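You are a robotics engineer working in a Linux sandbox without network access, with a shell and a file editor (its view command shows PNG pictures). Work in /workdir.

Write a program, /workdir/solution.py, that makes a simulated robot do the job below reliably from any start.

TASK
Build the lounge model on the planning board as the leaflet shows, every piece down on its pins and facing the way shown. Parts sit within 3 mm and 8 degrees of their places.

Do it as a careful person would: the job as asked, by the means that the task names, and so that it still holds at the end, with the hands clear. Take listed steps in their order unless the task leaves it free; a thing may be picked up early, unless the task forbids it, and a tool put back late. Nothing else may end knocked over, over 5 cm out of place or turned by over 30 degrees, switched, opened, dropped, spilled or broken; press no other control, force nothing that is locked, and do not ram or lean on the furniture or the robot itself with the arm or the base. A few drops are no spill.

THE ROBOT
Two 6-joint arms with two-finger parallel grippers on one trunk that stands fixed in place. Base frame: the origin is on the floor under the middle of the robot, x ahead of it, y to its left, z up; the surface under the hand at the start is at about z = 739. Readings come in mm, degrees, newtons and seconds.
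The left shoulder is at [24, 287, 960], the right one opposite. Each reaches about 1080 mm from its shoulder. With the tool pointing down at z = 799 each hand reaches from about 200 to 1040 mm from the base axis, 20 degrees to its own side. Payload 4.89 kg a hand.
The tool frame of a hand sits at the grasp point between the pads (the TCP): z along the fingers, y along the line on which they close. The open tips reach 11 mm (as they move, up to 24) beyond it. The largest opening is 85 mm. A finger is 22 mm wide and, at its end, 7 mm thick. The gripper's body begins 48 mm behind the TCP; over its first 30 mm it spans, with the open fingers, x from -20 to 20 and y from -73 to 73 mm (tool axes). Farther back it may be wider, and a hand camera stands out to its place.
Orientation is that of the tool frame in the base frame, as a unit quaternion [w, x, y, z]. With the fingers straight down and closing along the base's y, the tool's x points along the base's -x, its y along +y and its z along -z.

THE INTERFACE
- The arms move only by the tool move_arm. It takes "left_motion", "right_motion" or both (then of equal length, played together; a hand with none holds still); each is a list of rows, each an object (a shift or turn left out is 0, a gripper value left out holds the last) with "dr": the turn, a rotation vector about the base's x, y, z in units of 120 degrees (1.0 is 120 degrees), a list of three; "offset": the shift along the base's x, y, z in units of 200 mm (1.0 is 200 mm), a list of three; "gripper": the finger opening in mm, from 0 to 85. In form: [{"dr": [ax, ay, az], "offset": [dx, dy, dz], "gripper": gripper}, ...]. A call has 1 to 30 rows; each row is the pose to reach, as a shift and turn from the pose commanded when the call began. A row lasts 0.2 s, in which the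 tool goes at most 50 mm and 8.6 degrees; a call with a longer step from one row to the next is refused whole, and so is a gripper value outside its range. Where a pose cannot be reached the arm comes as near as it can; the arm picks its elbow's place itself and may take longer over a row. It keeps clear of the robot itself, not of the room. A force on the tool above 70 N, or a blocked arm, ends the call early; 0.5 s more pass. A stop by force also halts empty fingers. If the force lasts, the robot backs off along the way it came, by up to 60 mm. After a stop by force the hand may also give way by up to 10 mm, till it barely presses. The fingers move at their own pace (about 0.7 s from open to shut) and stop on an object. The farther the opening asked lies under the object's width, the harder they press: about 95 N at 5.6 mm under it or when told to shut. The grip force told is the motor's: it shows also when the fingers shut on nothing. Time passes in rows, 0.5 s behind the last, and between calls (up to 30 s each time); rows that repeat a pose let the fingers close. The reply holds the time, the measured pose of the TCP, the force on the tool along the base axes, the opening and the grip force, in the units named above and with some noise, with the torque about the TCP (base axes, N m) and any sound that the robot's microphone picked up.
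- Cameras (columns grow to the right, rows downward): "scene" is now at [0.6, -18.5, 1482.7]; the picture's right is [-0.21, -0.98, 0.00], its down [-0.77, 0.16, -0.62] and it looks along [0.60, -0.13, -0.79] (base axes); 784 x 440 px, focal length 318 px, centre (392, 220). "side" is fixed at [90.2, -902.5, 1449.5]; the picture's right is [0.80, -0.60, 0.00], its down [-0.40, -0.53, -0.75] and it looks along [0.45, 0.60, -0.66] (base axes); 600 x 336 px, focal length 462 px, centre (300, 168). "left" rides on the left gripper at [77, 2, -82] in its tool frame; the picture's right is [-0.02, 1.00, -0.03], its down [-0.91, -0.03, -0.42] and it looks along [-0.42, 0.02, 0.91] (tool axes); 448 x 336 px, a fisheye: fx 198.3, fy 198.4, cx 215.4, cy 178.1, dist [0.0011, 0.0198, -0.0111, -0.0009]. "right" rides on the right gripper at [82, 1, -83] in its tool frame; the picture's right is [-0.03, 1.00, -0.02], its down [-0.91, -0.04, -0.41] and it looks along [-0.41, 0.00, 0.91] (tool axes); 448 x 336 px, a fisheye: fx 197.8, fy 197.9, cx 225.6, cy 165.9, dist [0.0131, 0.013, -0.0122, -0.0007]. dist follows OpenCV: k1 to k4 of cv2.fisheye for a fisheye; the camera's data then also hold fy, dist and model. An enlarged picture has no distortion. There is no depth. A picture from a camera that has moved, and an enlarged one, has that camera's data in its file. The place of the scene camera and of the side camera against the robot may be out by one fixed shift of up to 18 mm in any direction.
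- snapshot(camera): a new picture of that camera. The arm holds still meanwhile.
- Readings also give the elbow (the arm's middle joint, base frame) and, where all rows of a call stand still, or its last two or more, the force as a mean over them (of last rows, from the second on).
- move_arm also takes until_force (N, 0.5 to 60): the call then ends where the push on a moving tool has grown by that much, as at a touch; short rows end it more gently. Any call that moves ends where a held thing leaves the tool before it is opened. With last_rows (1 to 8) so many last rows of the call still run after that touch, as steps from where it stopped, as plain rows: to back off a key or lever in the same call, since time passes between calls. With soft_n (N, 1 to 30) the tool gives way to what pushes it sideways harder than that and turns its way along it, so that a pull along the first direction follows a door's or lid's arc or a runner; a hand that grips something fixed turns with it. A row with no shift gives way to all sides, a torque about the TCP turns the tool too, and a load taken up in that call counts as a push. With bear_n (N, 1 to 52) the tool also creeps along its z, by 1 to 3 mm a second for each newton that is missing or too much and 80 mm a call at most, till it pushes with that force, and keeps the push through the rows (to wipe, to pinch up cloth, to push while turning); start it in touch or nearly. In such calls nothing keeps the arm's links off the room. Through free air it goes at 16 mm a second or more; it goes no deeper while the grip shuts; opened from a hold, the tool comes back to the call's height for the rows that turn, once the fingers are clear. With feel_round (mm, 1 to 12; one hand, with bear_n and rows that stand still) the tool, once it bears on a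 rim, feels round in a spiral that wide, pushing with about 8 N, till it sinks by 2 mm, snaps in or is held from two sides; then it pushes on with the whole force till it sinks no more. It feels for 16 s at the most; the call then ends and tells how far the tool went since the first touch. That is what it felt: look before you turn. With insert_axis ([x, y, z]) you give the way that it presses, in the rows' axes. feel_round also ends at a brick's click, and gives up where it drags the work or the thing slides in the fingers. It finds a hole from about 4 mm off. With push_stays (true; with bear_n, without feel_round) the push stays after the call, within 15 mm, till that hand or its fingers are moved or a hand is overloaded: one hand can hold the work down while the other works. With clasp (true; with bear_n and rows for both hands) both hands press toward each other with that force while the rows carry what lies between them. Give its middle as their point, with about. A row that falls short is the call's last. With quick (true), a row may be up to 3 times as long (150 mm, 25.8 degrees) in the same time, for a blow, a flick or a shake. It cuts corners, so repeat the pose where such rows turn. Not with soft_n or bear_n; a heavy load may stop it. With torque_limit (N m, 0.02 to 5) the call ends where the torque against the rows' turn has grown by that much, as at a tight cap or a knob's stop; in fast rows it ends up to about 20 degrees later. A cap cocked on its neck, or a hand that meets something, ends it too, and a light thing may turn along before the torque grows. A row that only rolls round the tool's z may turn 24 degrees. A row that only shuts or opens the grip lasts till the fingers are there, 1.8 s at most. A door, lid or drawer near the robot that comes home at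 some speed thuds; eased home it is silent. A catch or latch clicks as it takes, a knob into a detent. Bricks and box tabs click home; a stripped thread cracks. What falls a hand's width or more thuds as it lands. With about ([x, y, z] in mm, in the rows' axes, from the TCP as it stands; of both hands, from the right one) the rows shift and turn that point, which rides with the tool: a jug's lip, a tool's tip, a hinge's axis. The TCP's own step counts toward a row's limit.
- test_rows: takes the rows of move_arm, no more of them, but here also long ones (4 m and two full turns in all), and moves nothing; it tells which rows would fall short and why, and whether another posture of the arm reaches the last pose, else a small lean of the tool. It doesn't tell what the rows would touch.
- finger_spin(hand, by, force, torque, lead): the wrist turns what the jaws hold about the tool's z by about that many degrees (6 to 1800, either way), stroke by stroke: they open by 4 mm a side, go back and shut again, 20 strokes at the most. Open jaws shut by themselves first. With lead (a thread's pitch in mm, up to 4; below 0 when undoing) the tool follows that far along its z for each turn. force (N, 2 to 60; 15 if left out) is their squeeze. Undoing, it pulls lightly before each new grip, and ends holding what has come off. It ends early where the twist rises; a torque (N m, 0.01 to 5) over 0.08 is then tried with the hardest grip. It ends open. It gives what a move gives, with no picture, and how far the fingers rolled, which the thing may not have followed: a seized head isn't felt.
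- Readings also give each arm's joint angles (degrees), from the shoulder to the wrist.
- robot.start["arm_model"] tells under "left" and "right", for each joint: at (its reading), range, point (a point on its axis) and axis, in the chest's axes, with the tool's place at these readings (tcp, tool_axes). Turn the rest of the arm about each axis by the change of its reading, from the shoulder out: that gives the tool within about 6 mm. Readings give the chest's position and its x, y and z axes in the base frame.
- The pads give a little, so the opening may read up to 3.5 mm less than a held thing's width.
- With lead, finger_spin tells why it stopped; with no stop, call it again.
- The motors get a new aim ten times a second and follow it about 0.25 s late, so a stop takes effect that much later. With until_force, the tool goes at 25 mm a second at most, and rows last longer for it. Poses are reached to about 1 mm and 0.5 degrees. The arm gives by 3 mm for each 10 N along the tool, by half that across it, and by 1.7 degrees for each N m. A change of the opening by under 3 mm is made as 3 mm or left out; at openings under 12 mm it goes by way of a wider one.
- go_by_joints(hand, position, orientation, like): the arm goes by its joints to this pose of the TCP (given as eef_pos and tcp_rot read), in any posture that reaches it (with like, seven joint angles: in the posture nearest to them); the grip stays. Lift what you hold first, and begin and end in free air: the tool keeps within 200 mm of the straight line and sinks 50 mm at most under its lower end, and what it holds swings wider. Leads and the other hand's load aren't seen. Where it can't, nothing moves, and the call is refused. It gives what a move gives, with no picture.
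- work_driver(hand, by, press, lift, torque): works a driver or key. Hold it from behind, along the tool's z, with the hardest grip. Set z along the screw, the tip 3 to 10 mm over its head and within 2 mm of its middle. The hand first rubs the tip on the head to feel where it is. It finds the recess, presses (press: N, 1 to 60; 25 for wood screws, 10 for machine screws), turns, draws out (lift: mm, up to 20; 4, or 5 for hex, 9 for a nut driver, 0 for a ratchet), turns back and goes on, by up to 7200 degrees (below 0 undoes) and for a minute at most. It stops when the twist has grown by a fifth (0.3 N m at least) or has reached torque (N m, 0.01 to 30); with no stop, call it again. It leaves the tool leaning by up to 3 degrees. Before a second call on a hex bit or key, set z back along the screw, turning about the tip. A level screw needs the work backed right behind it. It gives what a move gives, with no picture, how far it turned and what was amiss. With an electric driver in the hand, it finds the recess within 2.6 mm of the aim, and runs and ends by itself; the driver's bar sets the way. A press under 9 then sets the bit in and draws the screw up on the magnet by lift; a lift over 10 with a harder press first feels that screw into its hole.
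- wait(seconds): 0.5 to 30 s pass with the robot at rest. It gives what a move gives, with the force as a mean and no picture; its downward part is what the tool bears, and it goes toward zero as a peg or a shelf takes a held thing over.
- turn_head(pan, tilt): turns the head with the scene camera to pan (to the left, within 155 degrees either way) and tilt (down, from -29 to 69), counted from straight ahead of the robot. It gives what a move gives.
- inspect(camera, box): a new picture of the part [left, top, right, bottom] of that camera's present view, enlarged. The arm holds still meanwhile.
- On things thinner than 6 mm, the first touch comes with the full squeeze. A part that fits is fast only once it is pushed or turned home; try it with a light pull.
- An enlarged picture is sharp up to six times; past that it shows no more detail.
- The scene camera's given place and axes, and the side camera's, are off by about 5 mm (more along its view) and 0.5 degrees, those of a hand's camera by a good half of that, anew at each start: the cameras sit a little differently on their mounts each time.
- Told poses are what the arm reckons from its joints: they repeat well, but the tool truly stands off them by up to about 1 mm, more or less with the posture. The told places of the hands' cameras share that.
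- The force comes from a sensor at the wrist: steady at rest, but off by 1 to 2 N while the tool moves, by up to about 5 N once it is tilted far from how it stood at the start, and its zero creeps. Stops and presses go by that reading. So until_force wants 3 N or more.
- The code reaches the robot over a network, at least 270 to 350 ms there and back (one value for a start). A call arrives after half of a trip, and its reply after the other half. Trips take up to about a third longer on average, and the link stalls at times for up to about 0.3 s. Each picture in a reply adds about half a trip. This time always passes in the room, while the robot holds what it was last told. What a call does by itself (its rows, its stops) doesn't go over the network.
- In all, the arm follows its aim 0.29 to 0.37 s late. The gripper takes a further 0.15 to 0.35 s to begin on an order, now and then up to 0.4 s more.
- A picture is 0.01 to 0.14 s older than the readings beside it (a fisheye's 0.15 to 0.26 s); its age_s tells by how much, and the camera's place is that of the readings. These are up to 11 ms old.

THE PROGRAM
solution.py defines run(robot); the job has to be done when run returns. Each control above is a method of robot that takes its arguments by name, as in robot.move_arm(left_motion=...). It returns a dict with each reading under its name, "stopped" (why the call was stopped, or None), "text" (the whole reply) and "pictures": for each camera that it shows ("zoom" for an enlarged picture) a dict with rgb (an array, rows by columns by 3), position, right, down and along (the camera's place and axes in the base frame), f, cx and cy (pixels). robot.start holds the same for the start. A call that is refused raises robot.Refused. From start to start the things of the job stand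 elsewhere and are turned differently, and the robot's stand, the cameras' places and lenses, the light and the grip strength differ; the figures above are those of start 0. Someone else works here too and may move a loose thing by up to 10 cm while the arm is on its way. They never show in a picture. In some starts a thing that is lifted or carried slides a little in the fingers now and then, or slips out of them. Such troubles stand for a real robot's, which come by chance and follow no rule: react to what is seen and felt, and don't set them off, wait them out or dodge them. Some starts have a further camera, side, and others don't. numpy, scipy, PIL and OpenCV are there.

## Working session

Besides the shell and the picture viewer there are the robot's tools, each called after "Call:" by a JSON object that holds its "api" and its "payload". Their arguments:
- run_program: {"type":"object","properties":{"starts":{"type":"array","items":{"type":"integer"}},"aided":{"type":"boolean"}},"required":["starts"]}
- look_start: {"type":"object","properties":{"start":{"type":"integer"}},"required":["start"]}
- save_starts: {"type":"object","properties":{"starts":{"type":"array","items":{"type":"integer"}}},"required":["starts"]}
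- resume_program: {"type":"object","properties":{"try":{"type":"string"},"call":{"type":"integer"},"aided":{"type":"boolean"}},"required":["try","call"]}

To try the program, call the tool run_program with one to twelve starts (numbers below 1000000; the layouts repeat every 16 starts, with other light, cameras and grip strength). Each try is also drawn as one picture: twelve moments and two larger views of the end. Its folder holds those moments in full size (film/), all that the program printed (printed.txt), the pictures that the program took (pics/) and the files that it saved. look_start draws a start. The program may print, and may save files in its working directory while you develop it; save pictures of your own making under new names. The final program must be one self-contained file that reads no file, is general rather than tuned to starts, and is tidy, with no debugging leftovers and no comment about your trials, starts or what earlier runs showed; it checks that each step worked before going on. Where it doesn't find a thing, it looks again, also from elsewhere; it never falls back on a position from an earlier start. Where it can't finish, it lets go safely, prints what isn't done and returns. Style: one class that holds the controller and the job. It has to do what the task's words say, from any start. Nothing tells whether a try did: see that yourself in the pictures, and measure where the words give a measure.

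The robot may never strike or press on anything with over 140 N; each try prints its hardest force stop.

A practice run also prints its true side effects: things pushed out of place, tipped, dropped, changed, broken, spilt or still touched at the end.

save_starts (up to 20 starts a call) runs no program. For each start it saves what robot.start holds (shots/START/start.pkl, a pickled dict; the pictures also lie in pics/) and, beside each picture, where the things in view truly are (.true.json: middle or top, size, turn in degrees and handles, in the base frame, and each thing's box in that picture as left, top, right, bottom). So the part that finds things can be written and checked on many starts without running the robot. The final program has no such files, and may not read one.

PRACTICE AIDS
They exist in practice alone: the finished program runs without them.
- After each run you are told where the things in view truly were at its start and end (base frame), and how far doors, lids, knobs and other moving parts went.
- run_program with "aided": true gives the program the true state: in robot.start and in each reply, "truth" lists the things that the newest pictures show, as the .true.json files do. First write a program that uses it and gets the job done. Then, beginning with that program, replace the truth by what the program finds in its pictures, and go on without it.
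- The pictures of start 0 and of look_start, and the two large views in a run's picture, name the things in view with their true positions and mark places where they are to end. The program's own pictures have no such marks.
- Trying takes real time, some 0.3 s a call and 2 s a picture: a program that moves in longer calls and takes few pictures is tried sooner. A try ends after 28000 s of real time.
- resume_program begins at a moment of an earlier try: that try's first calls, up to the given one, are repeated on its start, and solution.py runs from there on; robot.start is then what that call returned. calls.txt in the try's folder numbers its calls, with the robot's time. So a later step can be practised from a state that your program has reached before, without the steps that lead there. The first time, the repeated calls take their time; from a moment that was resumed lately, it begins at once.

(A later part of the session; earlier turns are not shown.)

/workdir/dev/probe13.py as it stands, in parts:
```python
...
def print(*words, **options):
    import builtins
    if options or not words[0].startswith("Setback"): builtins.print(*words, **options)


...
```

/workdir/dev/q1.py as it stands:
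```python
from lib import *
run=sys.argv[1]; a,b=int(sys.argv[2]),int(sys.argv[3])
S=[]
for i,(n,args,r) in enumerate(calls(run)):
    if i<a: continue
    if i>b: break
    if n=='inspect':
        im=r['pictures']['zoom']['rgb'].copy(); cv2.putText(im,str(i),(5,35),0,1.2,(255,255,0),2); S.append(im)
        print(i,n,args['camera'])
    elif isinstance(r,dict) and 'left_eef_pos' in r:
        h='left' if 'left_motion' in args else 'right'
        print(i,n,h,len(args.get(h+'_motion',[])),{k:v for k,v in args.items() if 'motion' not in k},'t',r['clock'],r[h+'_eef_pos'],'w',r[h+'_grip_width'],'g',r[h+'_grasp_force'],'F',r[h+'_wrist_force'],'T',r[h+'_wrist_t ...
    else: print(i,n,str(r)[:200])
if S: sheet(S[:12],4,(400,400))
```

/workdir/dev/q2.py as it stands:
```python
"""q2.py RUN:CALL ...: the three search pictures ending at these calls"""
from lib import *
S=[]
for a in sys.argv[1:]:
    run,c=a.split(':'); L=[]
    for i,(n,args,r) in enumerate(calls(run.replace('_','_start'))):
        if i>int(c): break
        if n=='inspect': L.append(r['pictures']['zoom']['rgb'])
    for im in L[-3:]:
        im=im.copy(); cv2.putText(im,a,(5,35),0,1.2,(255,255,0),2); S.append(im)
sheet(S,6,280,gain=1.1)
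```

Call:
{"api": "run_program", "payload": {"starts": [170,171,172,173,174,175,176,177], "aided": true}}

```text
start 170: the program ran to its end; ended at 1462 s after 609 calls; force stops 0; side effects: none; picture: runs/017_start170/film.png
truly, at the start (base frame, mm): planning board middle [726.0, -141.0, 748.0], turned -87.0 degrees; model seat middle [834.0, -454.0, 747.0], turned 152.0 degrees; model backrest middle [465.0, -540.0, 744.0], turned -56.0 degrees; model seat middle [498.0, 166.0, 747.0], turned -99.0 degrees; model corner backrest middle [874.0, 104.0, 744.0], turned 75.0 degrees; model backrest middle [614.0, -596.0, 744.0], turned -108.0 degrees; model seat middle [945.0, 189.0, 747.0], turned 55.0 degrees; model backrest middle [836.0, -605.0, 744.0], turned -48.0 degrees; model table top middle [640.0, 105.0, 737.0], turned 97.0 degrees; model seat middle [811.0, 180.0, 747.0], turned -34.0 degrees; model backrest middle [756.0, -645.0, 744.0], turned -77.0 degrees; model corner seat middle [683.0, 320.0, 747.0], turned -60.0 degrees; model lamp stand middle [400.0, -410.0, 770.0], turned 112.0 degrees; model armrest middle [790.0, 99.0, 750.0], turned -101.0 degrees; model armrest middle [483.0, -222.0, 750.0], turned -8.0 degrees; model table frame middle [524.0, -69.0, 746.0], turned -10.0 degrees
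truly, at the end (base frame, mm): planning board middle [726.0, -141.0, 748.0], turned -87.0 degrees; model seat middle [802.0, -115.0, 767.0], turned -87.0 degrees; model backrest middle [695.0, -3.0, 788.0], turned 3.0 degrees; model seat middle [746.0, -17.0, 767.0], turned 3.0 degrees; model corner backrest middle [797.0, -14.0, 788.0], turned -87.0 degrees; model backrest middle [746.0, 0.0, 788.0], turned 3.0 degrees; model seat middle [696.0, -20.0, 767.0], turned 4.0 degrees; model backrest middle [817.0, -64.0, 788.0], turned 93.0 degrees; model table top middle [715.0, -107.0, 779.0], turned 93.0 degrees; model seat middle [800.0, -65.0, 767.0], turned -87.0 degrees; model backrest middle [819.0, -115.0, 788.0], turned -87.0 degrees; model corner seat middle [797.0, -14.0, 767.0], turned -87.0 degrees; model lamp stand middle [620.0, -24.0, 790.0], turned 152.0 degrees; model armrest middle [663.0, -22.0, 770.0], turned -87.0 degrees; model armrest middle [805.0, -149.0, 770.0], turned 3.0 degrees; model table frame middle [715.0, -107.0, 766.0], turned -87.0 degrees
MEDDLED 1 seat 2.7
Setback: the sideboard slipped out of the fingers.
MEDDLED 9 backrest 50.0
Setback: the backrest is no longer in its place.
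The lounge is built.
real 2094 cpu 605 calls 609

start 171: the program ran to its end; ended at 2023 s after 802 calls; force stops 0; side effects: none; picture: runs/017_start171/film.png
truly, at the start (base frame, mm): planning board middle [763.0, -78.0, 760.0], turned -83.0 degrees; model seat middle [748.0, 193.0, 758.0], turned -107.0 degrees; model backrest middle [814.0, -345.0, 755.0], turned -114.0 degrees; model seat middle [440.0, 207.0, 758.0], turned -133.0 degrees; model corner backrest middle [770.0, 387.0, 755.0], turned -117.0 degrees; model backrest middle [528.0, -208.0, 755.0], turned -48.0 degrees; model seat middle [583.0, 411.0, 758.0], turned 163.0 degrees; model backrest middle [547.0, -9.0, 755.0], turned 45.0 degrees; model table top middle [520.0, 291.0, 747.0], turned -15.0 degrees; model seat middle [644.0, -451.0, 758.0], turned 63.0 degrees; model backrest middle [920.0, -318.0, 755.0], turned -63.0 degrees; model corner seat middle [849.0, 171.0, 758.0], turned 104.0 degrees; model lamp stand middle [469.0, -311.0, 783.0], turned -150.0 degrees; model armrest middle [748.0, -454.0, 762.0], turned 112.0 degrees; model armrest middle [825.0, -483.0, 762.0], turned 11.0 degrees; model table frame middle [537.0, -490.0, 757.0], turned 140.0 degrees
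truly, at the end (base frame, mm): planning board middle [763.0, -78.0, 760.0], turned -83.0 degrees; model seat middle [777.0, 57.0, 779.0], turned 7.0 degrees; model backrest middle [720.0, 68.0, 802.0], turned -173.0 degrees; model seat middle [836.0, 9.0, 779.0], turned -83.0 degrees; model corner backrest middle [831.0, 64.0, 802.0], turned -83.0 degrees; model backrest middle [854.0, 12.0, 802.0], turned -83.0 degrees; model seat middle [722.0, 50.0, 779.0], turned 8.0 degrees; model backrest middle [862.0, -42.0, 802.0], turned -83.0 degrees; model table top middle [750.0, -42.0, 792.0], turned -83.0 degrees; model seat middle [844.0, -45.0, 779.0], turned -82.0 degrees; model backrest middle [775.0, 75.0, 802.0], turned 7.0 degrees; model corner seat middle [830.0, 64.0, 779.0], turned -83.0 degrees; model lamp stand middle [641.0, 40.0, 804.0], turned -125.0 degrees; model armrest middle [848.0, -80.0, 783.0], turned -173.0 degrees; model armrest middle [687.0, 45.0, 783.0], turned 98.0 degrees; model table frame middle [750.0, -42.0, 778.0], turned -83.0 degrees
Setback: the seat is not where it was.
MEDDLED 5 armrest 90.0
MEDDLED 7 corner backrest 50.0
Setback: the armrest is no longer in its place.
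Setback: the corner backrest is no longer in its place.
Setback: the backrest is no longer in its place.
Setback: the fingers met something beside the backrest.
The lounge is built.
real 2307 cpu 608 calls 802

start 172: the program ran to its end; ended at 2956 s after 1047 calls; force stops 0; side effects: none; picture: runs/017_start172/film.png
truly, at the start (base frame, mm): planning board middle [700.0, -61.0, 764.0], turned -78.0 degrees; model seat middle [716.0, 179.0, 762.0], turned 119.0 degrees; model backrest middle [788.0, -429.0, 759.0], turned -3.0 degrees; model seat middle [502.0, 167.0, 762.0], turned 170.0 degrees; model corner backrest middle [470.0, 104.0, 759.0], turned 160.0 degrees; model backrest middle [649.0, -384.0, 759.0], turned 50.0 degrees; model seat middle [606.0, -344.0, 762.0], turned 180.0 degrees; model backrest middle [470.0, -479.0, 759.0], turned -178.0 degrees; model table top middle [587.0, 180.0, 752.0], turned 86.0 degrees; model seat middle [811.0, -347.0, 762.0], turned 102.0 degrees; model backrest middle [654.0, -483.0, 759.0], turned -70.0 degrees; model corner seat middle [861.0, 173.0, 762.0], turned -160.0 degrees; model lamp stand middle [788.0, -508.0, 787.0], turned -178.0 degrees; model armrest middle [371.0, -395.0, 766.0], turned 28.0 degrees; model armrest middle [532.0, -115.0, 766.0], turned -58.0 degrees; model table frame middle [806.0, 415.0, 761.0], turned -126.0 degrees
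truly, at the end (base frame, mm): planning board middle [701.0, -60.0, 764.0], turned -78.0 degrees; model seat middle [703.0, 71.0, 783.0], turned 12.0 degrees; model backrest middle [699.0, 89.0, 806.0], turned 12.0 degrees; model seat middle [651.0, 60.0, 783.0], turned 12.0 degrees; model corner backrest middle [755.0, 83.0, 806.0], turned -78.0 degrees; model backrest middle [794.0, -17.0, 806.0], turned 102.0 degrees; model seat middle [766.0, 30.0, 783.0], turned -78.0 degrees; model backrest middle [648.0, 78.0, 806.0], turned -168.0 degrees; model table top middle [685.0, -26.0, 796.0], turned 102.0 degrees; model seat middle [776.0, -21.0, 783.0], turned -77.0 degrees; model backrest middle [842.0, 44.0, 754.0], turned 121.0 degrees; model corner seat middle [755.0, 82.0, 783.0], turned -78.0 degrees; model lamp stand middle [573.0, 44.0, 807.0], turned -131.0 degrees; model armrest middle [616.0, 53.0, 787.0], turned 102.0 degrees; model armrest middle [732.0, -22.0, 793.0], turned 149.0 degrees; model table frame middle [685.0, -27.0, 782.0], turned 102.0 degrees
MEDDLED 2 seat 50.0
Setback: the backrest does not go down on its pins.
Setback: the seat is no longer in its place.
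Setback: the seat is not where it was.
MEDDLED 5 armrest 90.0
MEDDLED 18 lamp shade 50.0
Setback: the armrest is no longer in its place.
Giving up: the armrest is nowhere to be found.
Not done: armrest, a last look at the model.
real 3203 cpu 1021 calls 1047

start 173: the program ran to its end; ended at 1689 s after 694 calls; force stops 0; side effects: none; picture: runs/017_start173/film.png
truly, at the start (base frame, mm): planning board middle [631.0, -40.0, 766.0], turned -110.0 degrees; model seat middle [765.0, 201.0, 764.0], turned -16.0 degrees; model backrest middle [654.0, -385.0, 761.0], turned -142.0 degrees; model seat middle [367.0, 34.0, 764.0], turned 82.0 degrees; model corner backrest middle [513.0, -561.0, 761.0], turned -165.0 degrees; model backrest middle [741.0, -281.0, 761.0], turned -5.0 degrees; model seat middle [776.0, 288.0, 764.0], turned 0.0 degrees; model backrest middle [736.0, -415.0, 761.0], turned 100.0 degrees; model table top middle [488.0, 185.0, 754.0], turned -125.0 degrees; model seat middle [857.0, -387.0, 764.0], turned 75.0 degrees; model backrest middle [632.0, 301.0, 761.0], turned -69.0 degrees; model corner seat middle [713.0, 449.0, 764.0], turned -175.0 degrees; model lamp stand middle [513.0, -358.0, 788.0], turned -31.0 degrees; model armrest middle [701.0, -578.0, 768.0], turned 99.0 degrees; model armrest middle [410.0, -61.0, 768.0], turned 145.0 degrees; model table frame middle [491.0, 287.0, 763.0], turned 45.0 degrees
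truly, at the end (base frame, mm): planning board middle [631.0, -40.0, 766.0], turned -110.0 degrees; model seat middle [734.0, 3.0, 785.0], turned -110.0 degrees; model backrest middle [733.0, -53.0, 807.0], turned -110.0 degrees; model seat middle [703.0, 70.0, 785.0], turned -19.0 degrees; model corner backrest middle [752.0, 52.0, 807.0], turned -110.0 degrees; model backrest middle [751.0, -4.0, 807.0], turned 70.0 degrees; model seat middle [716.0, -47.0, 785.0], turned -110.0 degrees; model backrest middle [659.0, 105.0, 807.0], turned 160.0 degrees; model table top middle [635.0, -4.0, 798.0], turned -110.0 degrees; model seat middle [653.0, 88.0, 785.0], turned -20.0 degrees; model backrest middle [708.0, 87.0, 807.0], turned -20.0 degrees; model corner seat middle [752.0, 52.0, 785.0], turned -110.0 degrees; model lamp stand middle [578.0, 116.0, 809.0], turned 21.0 degrees; model armrest middle [704.0, -80.0, 788.0], turned 161.0 degrees; model armrest middle [620.0, 100.0, 788.0], turned 70.0 degrees; model table frame middle [636.0, -4.0, 784.0], turned 70.0 degrees
Setback: the seat slipped out of the fingers.
MEDDLED 6 armrest 2.7
Setback: the table frame is not where it was.
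MEDDLED 5 armrest 3.5
Setback: the sideboard does not go down on its pins.
Setback: the armrest is no longer in its place.
Setback: the armrest is no longer in its place.
Setback: the armrest is not where it was.
The lounge is built.
real 2045 cpu 441 calls 694

start 174: the program ran to its end; ended at 1776 s after 755 calls; force stops 0; side effects: none; picture: runs/017_start174/film.png
truly, at the start (base frame, mm): planning board middle [824.0, -124.0, 757.0], turned -105.0 degrees; model seat middle [672.0, 294.0, 755.0], turned 109.0 degrees; model backrest middle [738.0, -466.0, 752.0], turned 64.0 degrees; model seat middle [809.0, -362.0, 755.0], turned 148.0 degrees; model corner backrest middle [946.0, 60.0, 752.0], turned -48.0 degrees; model backrest middle [728.0, -344.0, 752.0], turned 69.0 degrees; model seat middle [797.0, 292.0, 755.0], turned 102.0 degrees; model backrest middle [858.0, 372.0, 752.0], turned -136.0 degrees; model table top middle [813.0, 187.0, 744.0], turned -28.0 degrees; model seat middle [669.0, 34.0, 755.0], turned -155.0 degrees; model backrest middle [916.0, -540.0, 752.0], turned 170.0 degrees; model corner seat middle [844.0, -473.0, 755.0], turned 76.0 degrees; model lamp stand middle [572.0, -358.0, 779.0], turned 62.0 degrees; model armrest middle [616.0, -171.0, 759.0], turned -55.0 degrees; model armrest middle [552.0, -512.0, 759.0], turned -89.0 degrees; model table frame middle [613.0, -399.0, 754.0], turned 170.0 degrees
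truly, at the end (base frame, mm): planning board middle [824.0, -124.0, 757.0], turned -105.0 degrees; model seat middle [834.0, 4.0, 775.0], turned -15.0 degrees; model backrest middle [888.0, 7.0, 797.0], turned -15.0 degrees; model seat middle [907.0, -123.0, 775.0], turned -106.0 degrees; model corner backrest middle [933.0, -22.0, 797.0], turned -105.0 degrees; model backrest middle [924.0, -129.0, 797.0], turned 75.0 degrees; model seat middle [884.0, -10.0, 775.0], turned -14.0 degrees; model backrest middle [838.0, 21.0, 797.0], turned 165.0 degrees; model table top middle [825.0, -87.0, 788.0], turned -105.0 degrees; model seat middle [921.0, -73.0, 775.0], turned -105.0 degrees; model backrest middle [937.0, -78.0, 797.0], turned -105.0 degrees; model corner seat middle [933.0, -22.0, 775.0], turned -105.0 degrees; model lamp stand middle [757.0, 24.0, 799.0], turned 83.0 degrees; model armrest middle [800.0, 12.0, 779.0], turned 75.0 degrees; model armrest middle [898.0, -157.0, 779.0], turned -15.0 degrees; model table frame middle [825.0, -88.0, 774.0], turned -105.0 degrees
MEDDLED 4 seat 12.0
Setback: the backrest does not go down on its pins.
Setback: the seat is no longer in its place.
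MEDDLED 10 backrest 2.7
MEDDLED 14 pouffe 3.5
Setback: the backrest is no longer in its place.
Setback: the pouffe is no longer in its place.
The lounge is built.
real 1962 cpu 373 calls 755

start 175: the program ran to its end; ended at 1642 s after 682 calls; force stops 0; side effects: none; picture: runs/017_start175/film.png
truly, at the start (base frame, mm): planning board middle [773.0, -63.0, 754.0], turned -91.0 degrees; model seat middle [666.0, 394.0, 753.0], turned -142.0 degrees; model backrest middle [597.0, -484.0, 750.0], turned -136.0 degrees; model seat middle [557.0, 278.0, 753.0], turned 144.0 degrees; model corner backrest middle [714.0, 146.0, 750.0], turned -169.0 degrees; model backrest middle [664.0, -471.0, 750.0], turned -24.0 degrees; model seat middle [756.0, 230.0, 753.0], turned 174.0 degrees; model backrest middle [553.0, -532.0, 750.0], turned -112.0 degrees; model table top middle [886.0, 269.0, 743.0], turned -13.0 degrees; model seat middle [653.0, 265.0, 753.0], turned 60.0 degrees; model backrest middle [833.0, -344.0, 750.0], turned 33.0 degrees; model corner seat middle [472.0, 96.0, 753.0], turned -100.0 degrees; model lamp stand middle [885.0, -615.0, 775.0], turned -127.0 degrees; model armrest middle [898.0, 409.0, 756.0], turned -120.0 degrees; model armrest middle [713.0, -353.0, 756.0], turned 119.0 degrees; model table frame middle [528.0, -238.0, 752.0], turned -127.0 degrees
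truly, at the end (base frame, mm): planning board middle [773.0, -63.0, 754.0], turned -91.0 degrees; model seat middle [802.0, 54.0, 771.0], turned -1.0 degrees; model backrest middle [802.0, 71.0, 792.0], turned 179.0 degrees; model seat middle [849.0, -43.0, 771.0], turned -91.0 degrees; model corner backrest middle [850.0, 53.0, 792.0], turned -91.0 degrees; model backrest middle [866.0, 4.0, 792.0], turned 89.0 degrees; model seat middle [753.0, 54.0, 771.0], turned -1.0 degrees; model backrest middle [754.0, 71.0, 792.0], turned -1.0 degrees; model table top middle [767.0, -29.0, 783.0], turned -91.0 degrees; model seat middle [849.0, 5.0, 771.0], turned -91.0 degrees; model backrest middle [865.0, -44.0, 792.0], turned 90.0 degrees; model corner seat middle [849.0, 53.0, 771.0], turned -91.0 degrees; model lamp stand middle [680.0, 55.0, 793.0], turned -73.0 degrees; model armrest middle [721.0, 55.0, 775.0], turned 90.0 degrees; model armrest middle [848.0, -75.0, 775.0], turned 180.0 degrees; model table frame middle [766.0, -30.0, 770.0], turned -91.0 degrees
MEDDLED 5 armrest 2.7
Setback: the backrest is not where it was.
MEDDLED 13 table top 90.0
MEDDLED 15 sideboard 3.5
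Setback: the armrest is no longer in its place.
Setback: the table top is no longer in its place.
Setback: the sideboard is no longer in its place.
The lounge is built.
real 1718 cpu 298 calls 682

start 176: the program ran to its end; ended at 1888 s after 771 calls; force stops 0; side effects: none; picture: runs/017_start176/film.png
truly, at the start (base frame, mm): planning board middle [565.0, -111.0, 756.0], turned 173.0 degrees; model seat middle [483.0, 132.0, 755.0], turned 134.0 degrees; model backrest middle [736.0, -537.0, 752.0], turned 123.0 degrees; model seat middle [573.0, 326.0, 755.0], turned 131.0 degrees; model corner backrest middle [664.0, -600.0, 752.0], turned 149.0 degrees; model backrest middle [578.0, -321.0, 752.0], turned 92.0 degrees; model seat middle [916.0, 184.0, 755.0], turned 75.0 degrees; model backrest middle [546.0, -386.0, 752.0], turned 133.0 degrees; model table top middle [395.0, 348.0, 744.0], turned 30.0 degrees; model seat middle [698.0, 267.0, 755.0], turned -93.0 degrees; model backrest middle [868.0, -401.0, 752.0], turned 33.0 degrees; model corner seat middle [697.0, 117.0, 755.0], turned 141.0 degrees; model lamp stand middle [571.0, -534.0, 778.0], turned -76.0 degrees; model armrest middle [765.0, -605.0, 758.0], turned -2.0 degrees; model armrest middle [612.0, -420.0, 758.0], turned 1.0 degrees; model table frame middle [579.0, 144.0, 754.0], turned -145.0 degrees
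truly, at the end (base frame, mm): planning board middle [565.0, -111.0, 756.0], turned 173.0 degrees; model seat middle [629.0, -198.0, 774.0], turned 173.0 degrees; model backrest middle [576.0, -209.0, 796.0], turned 173.0 degrees; model seat middle [685.0, -154.0, 774.0], turned -97.0 degrees; model corner backrest middle [680.0, -204.0, 796.0], turned 173.0 degrees; model backrest middle [702.0, -155.0, 796.0], turned -97.0 degrees; model seat middle [691.0, -103.0, 774.0], turned -97.0 degrees; model backrest middle [626.0, -215.0, 796.0], turned 173.0 degrees; model table top middle [602.0, -107.0, 787.0], turned -6.0 degrees; model seat middle [578.0, -192.0, 774.0], turned 173.0 degrees; model backrest middle [708.0, -105.0, 796.0], turned 83.0 degrees; model corner seat middle [679.0, -204.0, 774.0], turned 173.0 degrees; model lamp stand middle [700.0, -27.0, 798.0], turned -11.0 degrees; model armrest middle [695.0, -69.0, 778.0], turned -7.0 degrees; model armrest middle [544.0, -189.0, 778.0], turned 83.0 degrees; model table frame middle [601.0, -107.0, 773.0], turned 173.0 degrees
MEDDLED 1 seat 50.0
Setback: the backrest does not go down on its pins.
Setback: the seat is no longer in its place.
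MEDDLED 13 table top 50.0
Setback: the table top is no longer in its place.
Setback: the backrest is no longer in its place.
The lounge is built.
real 2148 cpu 470 calls 771

start 177: the program ran to its end; ended at 3174 s after 915 calls; force stops 0; side effects: none; picture: runs/017_start177/film.png
truly, at the start (base frame, mm): planning board middle [716.0, 120.0, 753.0], turned -89.0 degrees; model seat middle [747.0, -265.0, 752.0], turned 96.0 degrees; model backrest middle [835.0, -314.0, 749.0], turned -151.0 degrees; model seat middle [676.0, 379.0, 752.0], turned 114.0 degrees; model corner backrest middle [743.0, 574.0, 749.0], turned 171.0 degrees; model backrest middle [846.0, -130.0, 749.0], turned 12.0 degrees; model seat middle [484.0, 43.0, 752.0], turned -29.0 degrees; model backrest middle [856.0, -187.0, 749.0], turned 77.0 degrees; model table top middle [571.0, 580.0, 741.0], turned -117.0 degrees; model seat middle [588.0, 427.0, 752.0], turned 83.0 degrees; model backrest middle [509.0, 222.0, 749.0], turned 103.0 degrees; model corner seat middle [753.0, 429.0, 752.0], turned -135.0 degrees; model lamp stand middle [462.0, -41.0, 776.0], turned -100.0 degrees; model armrest middle [678.0, -224.0, 755.0], turned 88.0 degrees; model armrest middle [555.0, -210.0, 755.0], turned -81.0 degrees; model table frame middle [543.0, 332.0, 751.0], turned 22.0 degrees
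truly, at the end (base frame, mm): planning board middle [716.0, 120.0, 753.0], turned -89.0 degrees; model seat middle [690.0, 247.0, 772.0], turned 2.0 degrees; model backrest middle [689.0, 264.0, 794.0], turned 1.0 degrees; model seat middle [742.0, 248.0, 772.0], turned 1.0 degrees; model corner backrest middle [795.0, 249.0, 794.0], turned -89.0 degrees; model backrest middle [814.0, 144.0, 794.0], turned -89.0 degrees; model seat middle [795.0, 197.0, 772.0], turned -89.0 degrees; model backrest middle [742.0, 266.0, 794.0], turned 1.0 degrees; model table top middle [706.0, 155.0, 785.0], turned -89.0 degrees; model seat middle [797.0, 144.0, 772.0], turned -89.0 degrees; model backrest middle [813.0, 197.0, 794.0], turned 91.0 degrees; model corner seat middle [795.0, 248.0, 772.0], turned -89.0 degrees; model lamp stand middle [611.0, 245.0, 796.0], turned -64.0 degrees; model armrest middle [655.0, 246.0, 776.0], turned 91.0 degrees; model armrest middle [797.0, 109.0, 776.0], turned 1.0 degrees; model table frame middle [707.0, 156.0, 771.0], turned -89.0 degrees
Setback: the backrest slipped out of the fingers.
Setback: the right arm fell short.
MEDDLED 15 sideboard 12.0
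MEDDLED 18 lamp shade 25.0
Setback: the sideboard is no longer in its place.
Giving up: the sideboard is nowhere to be found.
Not done: sideboard, a last look at the model.
real 3498 cpu 1305 calls 915
```

```bash
cd /workdir/dev; export OMP_NUM_THREADS=1 OPENBLAS_NUM_THREADS=1; python3 - <<'E'
import re,glob,numpy as np
R={}
for f in sorted(glob.glob('../runs/017_*/notes.txt')):
    for l in open(f):
        m=re.match(r'(\d+) audit (\d+) (.*?) \[(.*?)\] \[(.*?)\] (\S+)',l)
        if m:
            d=np.array(m[4].split(),float); t=np.array(m[5].split(),float); q=float(m[6])
            ok=q>0.52 and np.linalg.norm(d)<3 and np.linalg.norm(t[:2])<8
            if ok: R.setdefault(m[3],[]).append((np.linalg.norm(d),np.linalg.norm(t[:2]),q))
            else: print(f[17:20],l.strip())
        if 'MEDDLED' in l or 'meddling f' in l: print(f[17:20],l.strip())
for k,A in R.items():
    A=np.array(A); print('%-16s n%3d off 50/max %.1f %.1f tilt %.1f %.1f q min/10/50 %.2f %.2f %.2f'%(k,len(A),*np.percentile(A[:,0],[50,100]),*np.percentile(A[:,1],[50,100]),*np.percentile(A[:,2],[0,10,50])))
E
```

```text
170 149 MEDDLED 1 seat [-2.43 -1.19  0.  ]
170 422 meddling failed 8 the backrest is not where it was
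170 461 MEDDLED 9 backrest [ 4.19 49.82  0.  ]
170 476 audit 9 backrest [4.1  3.54 1.09] [ 11.54 -12.62   2.91] 0.27
170 482 audit 9 backrest [ 34.69 -22.24 -27.36] [ -13.21    2.26 -178.88] 0.40
170 520 audit 15 sideboard [ 1.98 -0.96 -2.29] [ 0.52 -1.54  0.23] 0.64
171 282 MEDDLED 5 armrest [-88.08 -18.48   0.  ]
171 343 MEDDLED 7 corner backrest [46.4  18.64  0.  ]
171 418 meddling failed 11 the backrest is not where it was
171 431 audit 5 armrest [-6.76 -0.15  4.61] [-0.14  6.47 -0.96] 0.20
171 437 audit 5 armrest [  7.   -34.71  47.68] [-11.39  -7.17  97.41] 0.28
171 475 audit 7 corner backrest [-3.76 -1.34 -2.02] [-1.55 11.51  0.54] -0.86
171 482 audit 7 corner backrest [ 15.69 -11.91  -0.32] [-17.13 -40.23 -90.1 ] 0.23
171 520 audit 6 armrest [ 0.72 -3.74  2.48] [-4.97  0.51  2.16] 0.59
171 647 audit 6 armrest [ 0.79 -4.62  3.03] [-6.28  0.97  2.86] 0.62
171 654 audit 9 backrest [1.25 4.45 1.8 ] [14.38  0.9   6.69] 0.18
171 661 audit 9 backrest [ 23.93   9.8  -15.  ] [ 8.04 72.55 23.76] 0.36
171 687 audit 6 armrest [ 1.73 -5.44  3.73] [-7.64 -0.61  2.45] 0.63
171 793 audit 6 armrest [ 1.03 -3.22  2.15] [-4.06 -0.08  2.19] 0.61
172 223 MEDDLED 2 seat [-20.87  45.44   0.  ]
172 289 audit 2 seat [1.33 3.1  4.4 ] [11.76 -2.45 -0.  ] 0.25
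172 295 audit 2 seat [ 0.65 33.93 42.18] [ 72.33 -62.7    5.21] 0.20
172 521 MEDDLED 5 armrest [-86.19  25.89   0.  ]
172 626 MEDDLED 18 lamp shade [-11.39  48.69   0.  ]
172 641 audit 5 armrest [ 2.21  4.99 -9.58] [ 4.15 -2.77  0.53] -0.75
172 647 audit 5 armrest [24.19 -4.87 13.88] [-35.63 -94.02  54.53] 0.16
173 262 MEDDLED 6 armrest [-1.36  2.33  0.  ]
173 365 MEDDLED 5 armrest [ 0.25 -3.49  0.  ]
173 444 audit 5 armrest [-1.29 -4.15 -0.45] [-6.3   2.5  -0.65] 0.13
173 450 audit 5 armrest [-0.94 -6.82  8.11] [ -47.52 -117.95  123.9 ] 0.75
173 476 audit 6 armrest [ 0.29 -0.35  1.2 ] [0.34 0.25 0.02] 0.16
173 483 audit 6 armrest [-1.25  0.7   8.83] [-100.21   36.3   145.04] 0.69
173 673 meddling failed 18 the lamp shade is not where it was
173 686 audit 14 pouffe [ 1.84 -0.72  1.17] [-2.66 -7.78 -0.  ] 0.70
174 164 MEDDLED 4 seat [ 5.56 10.63  0.  ]
174 342 audit 4 seat [-0.06  2.96  0.78] [19.76  1.42 -0.45] -0.80
174 349 audit 4 seat [ 6.8  14.66  3.63] [-9.04  2.09 -0.24] 0.60
174 375 audit 10 backrest [-1.65 -4.52 -0.58] [-18.27   6.75   0.1 ] 0.65
174 496 MEDDLED 10 backrest [-0.07 -2.7   0.  ]
174 566 MEDDLED 14 pouffe [-3.48  0.35  0.  ]
174 581 audit 10 backrest [  2.22   2.12 -10.82] [-12.94  -0.91  -2.6 ] -0.80
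174 588 audit 10 backrest [ -4.1  -20.6    6.71] [ -29.66 -122.19  127.88] 0.61
174 614 audit 14 pouffe [-4.85 -0.21  3.65] [-1.39 -8.09 -0.  ] 0.43
174 620 audit 14 pouffe [-5.9   0.05  5.04] [ 14.41 -18.53 -73.51] 0.76
174 740 audit 11 backrest [-2.28 -5.08 -0.49] [-27.7    9.14  -0.43] 0.68
174 747 audit 10 backrest [-1.48 -5.43 -0.59] [-24.54   7.15  -0.42] 0.68
175 209 MEDDLED 5 armrest [-2.48 -1.07  0.  ]
175 385 MEDDLED 13 table top [89.29 11.25  0.  ]
175 426 MEDDLED 15 sideboard [-0.47 -3.47  0.  ]
175 441 audit 5 armrest [-1.92 -3.14  8.48] [-7.23  0.14 -1.22] 0.61
175 447 audit 5 armrest [-3.25 -1.53 11.01] [-0.38  0.45 -0.06] 0.74
175 473 audit 13 table top [ 2.6  -1.    0.26] [ 3.56 -7.02 -3.6 ] 0.04
175 479 audit 13 table top [44.6  14.4  -7.94] [-25.98 -25.82  87.69] 0.68
175 505 audit 15 sideboard [ 0.5  -3.61  5.2 ] [-0.12 -2.   -0.28] 0.64
175 511 audit 15 sideboard [-0.33 -3.03  5.81] [ 0.67 -0.38 -0.05] 0.70
176 138 MEDDLED 1 seat [-29.51 -40.36   0.  ]
176 281 audit 1 seat [ 0.86  0.76 -3.25] [-6.36  0.39  0.12] -0.78
176 287 audit 1 seat [ -3.15 -10.51   5.47] [-19.53  25.11  87.92] 0.23
176 463 meddling failed 8 the backrest is not where it was
176 550 MEDDLED 13 table top [40.04 29.95  0.  ]
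176 565 audit 13 table top [0.62 3.88 2.65] [10.12 -3.19  2.27] 0.14
176 571 audit 13 table top [ 2.54 33.31 18.86] [ 55.75 -72.95  71.89] 0.33
176 609 audit 10 backrest [ 1.4   0.17 -5.02] [0.43 5.78 0.19] -0.40
176 615 audit 11 backrest [ 2.21  1.85 -4.22] [3.06 1.05 1.74] -0.32
176 695 audit 10 backrest [ 0.63 -0.43 -3.45] [0.35 2.75 0.12] 0.60
176 701 audit 10 backrest [ 0.23 -0.61 -2.67] [-0.3   0.94 -0.18] 0.48
176 763 audit 11 backrest [ 1.15 -1.13 -2.77] [ 1.19 -0.42  0.32] 0.61
177 456 MEDDLED 15 sideboard [-11.51   3.38   0.  ]
177 513 MEDDLED 18 lamp shade [  9.76 -23.02   0.  ]
177 528 audit 15 sideboard [-7.21  2.82 -7.17] [-3.03 20.33 -0.81] -0.89
177 534 audit 15 sideboard [ 17.29  35.11 107.86] [-179.05   -3.02    9.02] 0.20
armrest          n 44 off 50/max 1.0 2.8 tilt 1.5 5.9 q min/10/50 0.58 0.65 0.70
corner backrest  n 23 off 50/max 1.2 2.2 tilt 2.2 3.0 q min/10/50 0.59 0.65 0.70
backrest         n 78 off 50/max 1.2 2.8 tilt 2.5 5.9 q min/10/50 0.55 0.61 0.69
seat             n  9 off 50/max 1.2 2.6 tilt 1.5 4.0 q min/10/50 0.62 0.63 0.66
table top        n 13 off 50/max 0.9 1.4 tilt 1.1 2.2 q min/10/50 0.78 0.79 0.82
pouffe           n 14 off 50/max 1.3 2.3 tilt 4.8 7.2 q min/10/50 0.57 0.72 0.76
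sideboard        n 11 off 50/max 1.9 2.9 tilt 2.0 2.6 q min/10/50 0.60 0.61 0.64
armchair         n 12 off 50/max 0.7 1.7 tilt 0.7 1.2 q min/10/50 0.71 0.72 0.75
lamp shade       n 12 off 50/max 1.3 1.8 tilt 0.8 1.6 q min/10/50 0.65 0.66 0.73
corner seat      n  1 off 50/max 1.1 1.1 tilt 4.0 4.0 q min/10/50 0.56 0.56 0.56
table frame      n  3 off 50/max 0.6 1.0 tilt 1.9 3.3 q min/10/50 0.57 0.59 0.69
```

```bash
cd /workdir/dev; export OMP_NUM_THREADS=1 OPENBLAS_NUM_THREADS=1; grep -h "search" ../runs/017_start172/notes.txt | awk '$1>640' | head -8 | cut -c1-140;  grep -h "search" ../runs/017_start177/notes.txt | awk '$1>520' | head -8| cut -c1-140; grep -v "route\|track" ../runs/017_start171/notes.txt | awk '$1>=654 && $1<=790' | grep -v "audit" | cut -c1-150 | head -30; grep -B6 -A3 "fell short" ../runs/017_start177/notes.txt | cut -c1-150
```

```text
647 search armrest [784.1  -55.76 786.11] 30 [789.61 -65.89  32.63] tilt 95.26 q 0.16
660 search armrest [784.1  -55.76 786.11] 30 [788.52 -43.95  12.48] tilt 174.43 q -0.72
666 search armrest [784.1  -55.76 766.09] 120 [837.07  38.76  25.18] tilt 44.86 q 0.39
673 search armrest [837.07  38.76 771.27] 30 [835.45  41.97  20.2 ] tilt 51.83 q 0.39
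680 search armrest [784.1  -55.76 766.09] 120 [835.68  40.66  13.11] tilt 104.94 q 0.39
687 search armrest [835.68  40.66 759.2 ] 30 [835.37  41.55  20.55] tilt 51.16 q 0.38
694 search armrest [616.1  -55.76 766.09] 120 [732.18 -22.06  47.11] tilt 89.33 q 0.66
700 search armrest [732.18 -22.06 793.2 ] 30 [731.88 -22.51  47.59] tilt 88.83 q 0.49
534 search sideboard [809.91  19.99 778.8 ] 30 [824.96  55.33 106.03] tilt 174.19 q 0.20
547 search sideboard [809.91  19.99 778.8 ] 30 [777.84  50.29  60.12] tilt 92.09 q 0.16
553 search sideboard [809.91  19.99 756.13] 120 [757.84  22.27  32.66] tilt 87.38 q 0.40
559 search sideboard [757.84  22.27 768.79] 30 [758.18  22.2   32.52] tilt 90.39 q 0.50
566 search sideboard [ 901.22 -413.89  758.47] 30 [ 898.22 -390.95   54.06] tilt 79.77 q 0.15
573 search sideboard [809.91  19.99 756.13] 120 [760.32  22.39  33.77] tilt 100.18 q 0.46
579 search sideboard [760.32  22.39 769.9 ] 30 [758.44  22.31  32.75] tilt 90.87 q 0.49
585 search sideboard [641.91  19.99 756.13] 120 [759.23  22.1   31.69] tilt 91.57 q 0.48
654 search armrest [686.11  45.66 782.57] 30 [686.48  45.45  41.41] tilt 0.23 q 0.65
661 search backrest [862.03 -41.86 802.1 ] 30 [898.4  -30.43  36.51] tilt 72.37 q 0.36
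661 TROUBLE the backrest is no longer in its place
674 search backrest [862.03 -41.86 802.1 ] 30 [922.98 -35.61  11.26] tilt 98.29 q 0.62
674 found backrest [936.01 -36.09 754.57] 86.06 0.62 1.00
694 search armrest [686.17  45.59 782.57] 30 [686.48  45.57  41.07] tilt 0.50 q 0.64
694 CLEAR backrest [922.98 -35.61 752.67] tilt 98.29 90.00 left 20.54 contact 72 lean 26.40 15.00
696 look backrest [-1.58  2.73] -5.47 0.62 1.00 1.68
698 look backrest [-9.55  6.93] 12.63 0.50 1.68 2.06
699 TROUBLE the fingers met something beside the backrest
713 search backrest [911.89 -27.58 752.67] 30 [923.5  -32.97   9.3 ] tilt 91.49 q 0.73
713 found backrest [936.66 -32.89 751.06] 90.27 0.73 1.00
713 CLEAR backrest [923.5  -32.97 750.71] tilt 91.49 90.00 right 19.40 contact 190 lean 16.62 15.00
715 look backrest [ 0.08 -0.04] -0.67 0.85 1.00 1.85
717 look backrest [-0.08 -0.35] -1.39 0.76 1.85 2.58
719 grip 52.50 51.73 36.0 [0.48 0.28 0.43]
739 search backrest [505.     0.   749.34] 30 [505.73   0.3    8.59] tilt 90.58 q 0.78
739 found backrest [517.     7.12 750.14] 121.18 0.78 1.00
739 CLEAR backrest [505.73   0.3  750.01] tilt 90.58 0.00 right 7.89 contact 152 lean 30.58 60.00
742 look backrest [ 0.53 -0.34] 0.00 0.76 1.00 1.64
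744 look backrest [0.31 0.18] 0.00 0.73 1.64 2.30
746 grip 51.50 51.73 29.7 [ 0.41 -0.26 -0.22]
766 search backrest [530.   -50.   754.59] 30 [529.87 -49.37  14.06] tilt 0.12 q 0.90
766 found backrest [529.87 -49.37 741.42] -0.36 0.90 0.00
766 PLAN 9 backrest [529.87 -49.37] right 0.11 True w 15.84 contact 350 lean 0.00
768 look backrest [0.26 0.1 ] -0.01 0.86 0.00 0.78
770 look backrest [0.48 0.08] 0.11 0.82 0.78 1.51
772 grip 15.60 15.84 35.0 [-0.11  0.31 -0.36]
777 pushed [0. 0.] -0.01
780 placed backrest [ 0.12 -0.36] 0.96
320 look backrest [0.46 0.45] 0.03 0.69 1.54 2.10
322 grip 15.20 15.25 57.7 [0.25 0.05 0.55]
323 route 3 -3.00
325 track board [ 0.99 -0.22] -0.06 0.74 554
327 stuck 2.23
328 pushed [0. 0.] 2.01 [-0.53  0.17 -1.98] [ -2.85  -1.24 -16.57] False
329 TROUBLE the right arm fell short
329 route 3 -2.51
334 route 1 -3.00
341 track board [2.35 0.34] 0.07 0.78 1180
```

```bash
cd /workdir/dev; export OMP_NUM_THREADS=1 OPENBLAS_NUM_THREADS=1; python3 q1.py 017_start177 323 334; python3 q2.py 017_172:700 017_177:559 017_171:520 017_171:647 017_176:609 017_176:701 017_172:641 017_174:747
```

```text
323 move_arm right 6 {} t 819.8 [855.7, -190.4, 828.5] w 15.2 g 58.0 F [1.2, -0.7, 0.4] T [0.06, 0.18, 0.02] 
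324 move_arm right 22 {} t 825.3 [736.1, 264.6, 864.4] w 15.2 g 58.0 F [-0.7, -1.5, 1.2] T [0.19, -0.06, 0.03] 
325 inspect right
326 move_arm right 8 {'until_force': 6} t 828.5 [738.1, 263.8, 824.1] w 15.2 g 57.7 F [-0.1, -1.0, 1.7] T [0.14, 0.06, 0.05] 
327 move_arm right 8 {'until_force': 8} t 831.2 [737.7, 264.6, 816.8] w 15.2 g 58.0 F [0.3, -0.7, 3.0] T [0.1, 0.06, 0.02] stopped in row 8 (right hand): the force
328 move_arm right 6 {'until_force': 15} t 833.4 [738.1, 264.7, 816.6] w 15.2 g 57.8 F [-1.7, -1.6, 16.7] T [0.01, 0.43, 0.03] 
329 move_arm right 5 {} t 835.4 [738.0, 264.8, 853.9] w 15.2 g 57.9 F [0.1, -1.1, 0.9] T [0.15, 0.05, 0.02] 
330 move_arm right 23 {} t 841.3 [376.1, -102.7, 829.3] w 15.2 g 57.2 F [0.2, -0.7, 1.1] T [0.08, 0.05, 0.02] 
331 move_arm right 11 {'until_force': 5} t 844.5 [377.1, -102.1, 775.0] w 15.2 g 58.2 F [0.1, -1.1, 2.0] T [0.11, 0.08, 0.04] 
332 move_arm right 8 {'until_force': 4} t 846.3 [376.6, -102.0, 772.4] w 15.2 g 57.5 F [0.5, 0.0, 2.5] T [0.0, 0.13, 0.0] stopped in row 5 (right hand): the force
333 move_arm right 3 {} t 848.3 [376.6, -102.0, 772.4] w 24.0 g 0.0 F [0.2, -0.2, 1.8] T [0.01, 0.09, 0.0] 
334 move_arm right 6 {} t 850.6 [376.7, -102.1, 842.7] w 24.0 g 0.2 F [0.4, -0.3, 1.5] T [0.0, 0.11, -0.01] 
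```

View /workdir/pics/a.png

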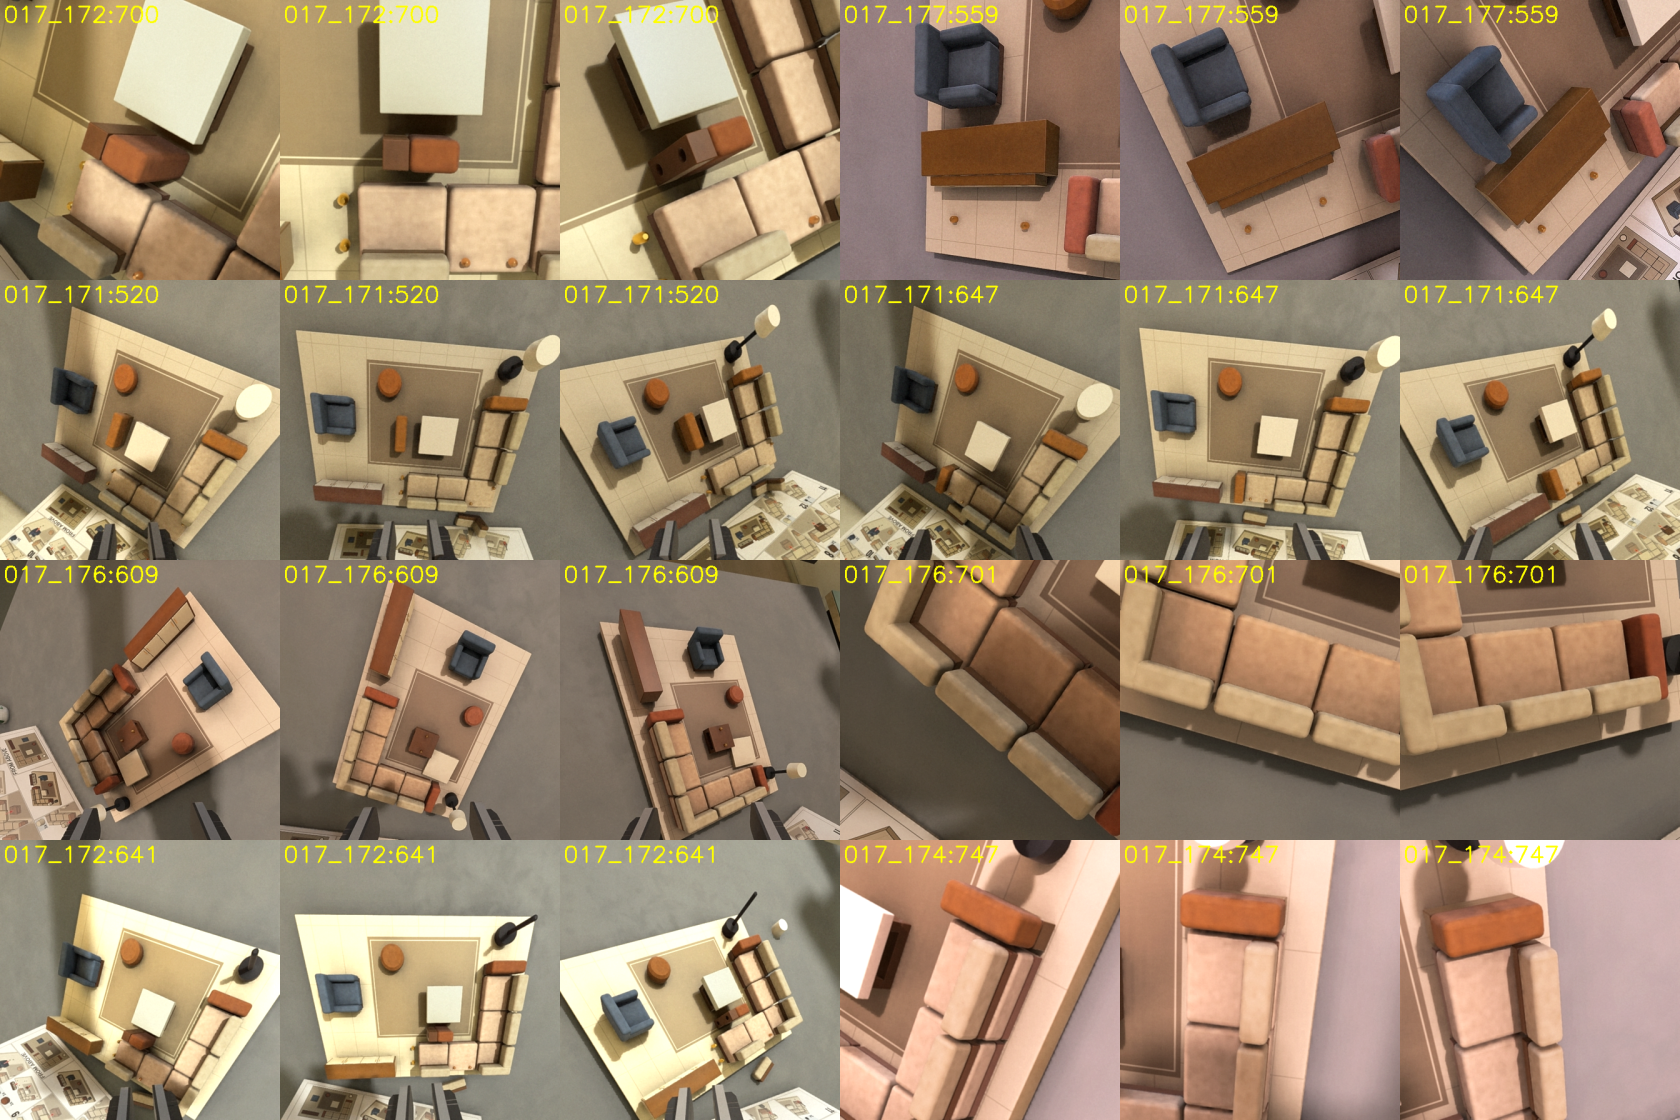

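```bash
cd /workdir/dev; export OMP_NUM_THREADS=1 OPENBLAS_NUM_THREADS=1; grep -v "route\|track\|audit\|look" ../runs/017_start171/notes.txt | awk '$1>=520 && $1<=647' | cut -c1-150; echo; grep -v "route\|track\|audit\|look" ../runs/017_start172/notes.txt | awk '$1>=200 && $1<=480' | cut -c1-150
```

```text
527 search armrest [686.31  45.59 782.57] 30 [686.73  45.46  40.89] tilt 0.60 q 0.66
527 CLEAR armrest [758.19 -99.05 783.57] tilt 0.06 0.00 left 0.05 contact 350 lean 0.06 0.00
533 grip 52.80 52.79 31.9 [-0.22  0.21  0.06]
553 search armrest [505.     0.   761.45] 30 [505.57   0.52  20.43] tilt 0.17 q 0.78
553 found armrest [505.57   0.52 741.42] 60.16 0.78 0.00
553 CLEAR corner backrest [905.85  78.56 767.49] tilt 90.06 90.00 left 15.43 contact 308 lean 14.94 15.00
559 grip 15.60 15.84 35.7 [-0.22 -0.26  0.17]
578 search corner backrest [705.   225.   767.55] 30 [704.83 225.07  26.48] tilt 90.00 q 0.79
578 found corner backrest [691.66 224.71 768.16] -89.62 0.79 1.00
578 CLEAR corner backrest [704.83 225.07 767.9 ] tilt 90.00 0.00 left 5.75 contact 350 lean 45.00 45.00
584 grip 15.60 15.84 35.2 [ 0.21 -0.58  0.24]
604 search corner backrest [655.   300.   754.59] 30 [655.78 300.81  13.33] tilt 0.37 q 0.89
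604 found corner backrest [655.78 300.81 741.42] -90.33 0.89 0.00
604 PLAN 5 armrest [505.57   0.52] right 4.40 True w 52.79 contact 245 lean 15.00
611 grip 52.80 52.79 31.6 [ 0.62 -0.11 -0.13]
616 pushed [0. 0.] 0.18
619 placed armrest [-0.12  0.19] 1.00
619 PLAN 7 corner backrest [655.78 300.81] left 0.63 True w 15.84 contact 350 lean 0.00
626 grip 15.60 15.84 34.4 [-0.04  0.13 -0.36]
631 pushed [0. 0.] 0.29
634 placed corner backrest [0.   0.32] 0.85

205 grip 15.20 15.40 34.7 [0.12 0.67 0.22]
210 pushed [0. 0.] 0.80
213 placed backrest [ 0.44 -0.18] 0.97
220 grip 51.30 51.33 36.1 [-0.31 -0.16  0.25]
223 MEDDLED 2 seat [-20.87  45.44   0.  ]
225 PLAN 9 backrest [ 650.55 -384.13] right 0.17 True w 15.40 contact 350 lean 0.00
232 grip 15.60 15.40 34.3 [ 0.12  0.17 -0.28]
237 pushed [0. 0.] -6.30 [0.19 0.15 6.3 ] [ 0.24 -0.16  0.2 ] False
242 pushed [1.5 0. ] -6.50 [-0.1   0.25  6.5 ] [0.49 0.11 0.3 ] False
247 pushed [-1.5  0. ] -6.10 [-0.42  0.31  6.1 ] [ 0.43 -0.12  0.6 ] False
252 pushed [0.  1.5] -6.00 [0.23 0.21 6.  ] [ 0.35 -0.23  0.5 ] False
257 pushed [ 0.  -1.5] -6.10 [-0.73 -0.63  6.1 ] [ 0.26 -0.25  0.3 ] False
258 TROUBLE the backrest does not go down on its pins
276 search backrest [455.    0.  758.9] 30 [453.96   0.99  12.51] tilt 1.01 q 0.83
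276 found backrest [453.96   0.99 746.09] 30.16 0.83 0.00
295 search seat [776.52 -21.64 782.77] 30 [767.4   -0.46  61.11] tilt 95.67 q 0.20
295 TROUBLE the seat is no longer in its place
308 search seat [776.52 -21.64 782.77] 30 [778.64  -6.52  73.33] tilt 98.55 q 0.18
314 search seat [776.52 -21.64 766.09] 120 [663.63   7.55  37.33] tilt 163.58 q 0.28
320 search seat [ 901.95 -618.45  762.24] 30 [ 896.96 -648.38   20.62] tilt 75.71 q 0.16
326 search seat [ 906.16 -258.95  771.76] 30 [ 901.52 -287.7    49.76] tilt 92.04 q 0.20
332 search seat [776.52 -21.64 766.09] 120 [667.98  11.77  63.8 ] tilt 170.36 q 0.24
338 search seat [608.52 -21.64 766.09] 120 [706.22  13.6   46.36] tilt 103.24 q 0.45
345 search seat [706.22  13.6  792.46] 30 [701.47  15.28  45.86] tilt 90.37 q 0.54
345 found seat [717.24  18.72 792.05] -77.67 0.54 1.00
358 CLEAR seat [701.47  15.28 791.95] tilt 90.37 0.00 right 9.06 contact 186 lean 30.37 60.00
362 TROUBLE the seat is not where it was
376 search seat [703.09  14.91 791.95] 30 [701.54  15.2   45.91] tilt 90.39 q 0.51
382 search seat [703.09  14.91 766.09] 120 [701.54  15.5   45.92] tilt 91.03 q 0.54
388 search seat [701.54  15.5  792.01] 30 [701.53  15.42  46.12] tilt 90.41 q 0.54
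388 found seat [717.31  18.85 792.33] -77.71 0.54 1.00
388 CLEAR seat [701.53  15.42 792.21] tilt 90.41 90.00 left 10.39 contact 323 lean 0.43 0.00
394 grip 51.30 51.33 35.9 [0.26 0.09 0.1 ]
413 search seat [730.   250.   771.76] 30 [729.83 250.08  25.86] tilt 90.05 q 0.72
413 found seat [745.97 250.14 771.97] -89.80 0.72 1.00
413 CLEAR seat [729.83 250.08 771.95] tilt 90.05 0.00 left 5.17 contact 350 lean 45.06 45.00
419 grip 51.70 51.33 35.8 [-0.34  0.19 -0.04]
439 search seat [430.   125.   762.24] 30 [430.43 125.21  16.09] tilt 0.33 q 0.86
439 found seat [430.43 125.21 746.09] -119.37 0.86 0.00
439 PLAN 2 seat [430.43 125.21] right 0.11 True w 51.33 contact 350 lean 0.00
446 grip 51.30 51.33 35.2 [0.61 0.83 0.08]
451 pushed [0. 0.] 0.17
454 placed seat [-0.04  0.39] 0.77
454 PLAN 9 backrest [453.96   0.99] right 0.11 True w 15.40 contact 350 lean 0.00
460 grip 15.20 15.40 34.2 [ 0.09  0.06 -0.38]
465 pushed [0. 0.] 0.80
468 placed backrest [-0.37  0.81] 0.82
468 PLAN 10 backrest [ 788.8 -428.8] right 0.23 True w 15.40 contact 330 lean 0.00
474 grip 15.20 15.40 34.8 [ 0.05 -0.08 -0.58]
479 pushed [0. 0.] 0.40
```

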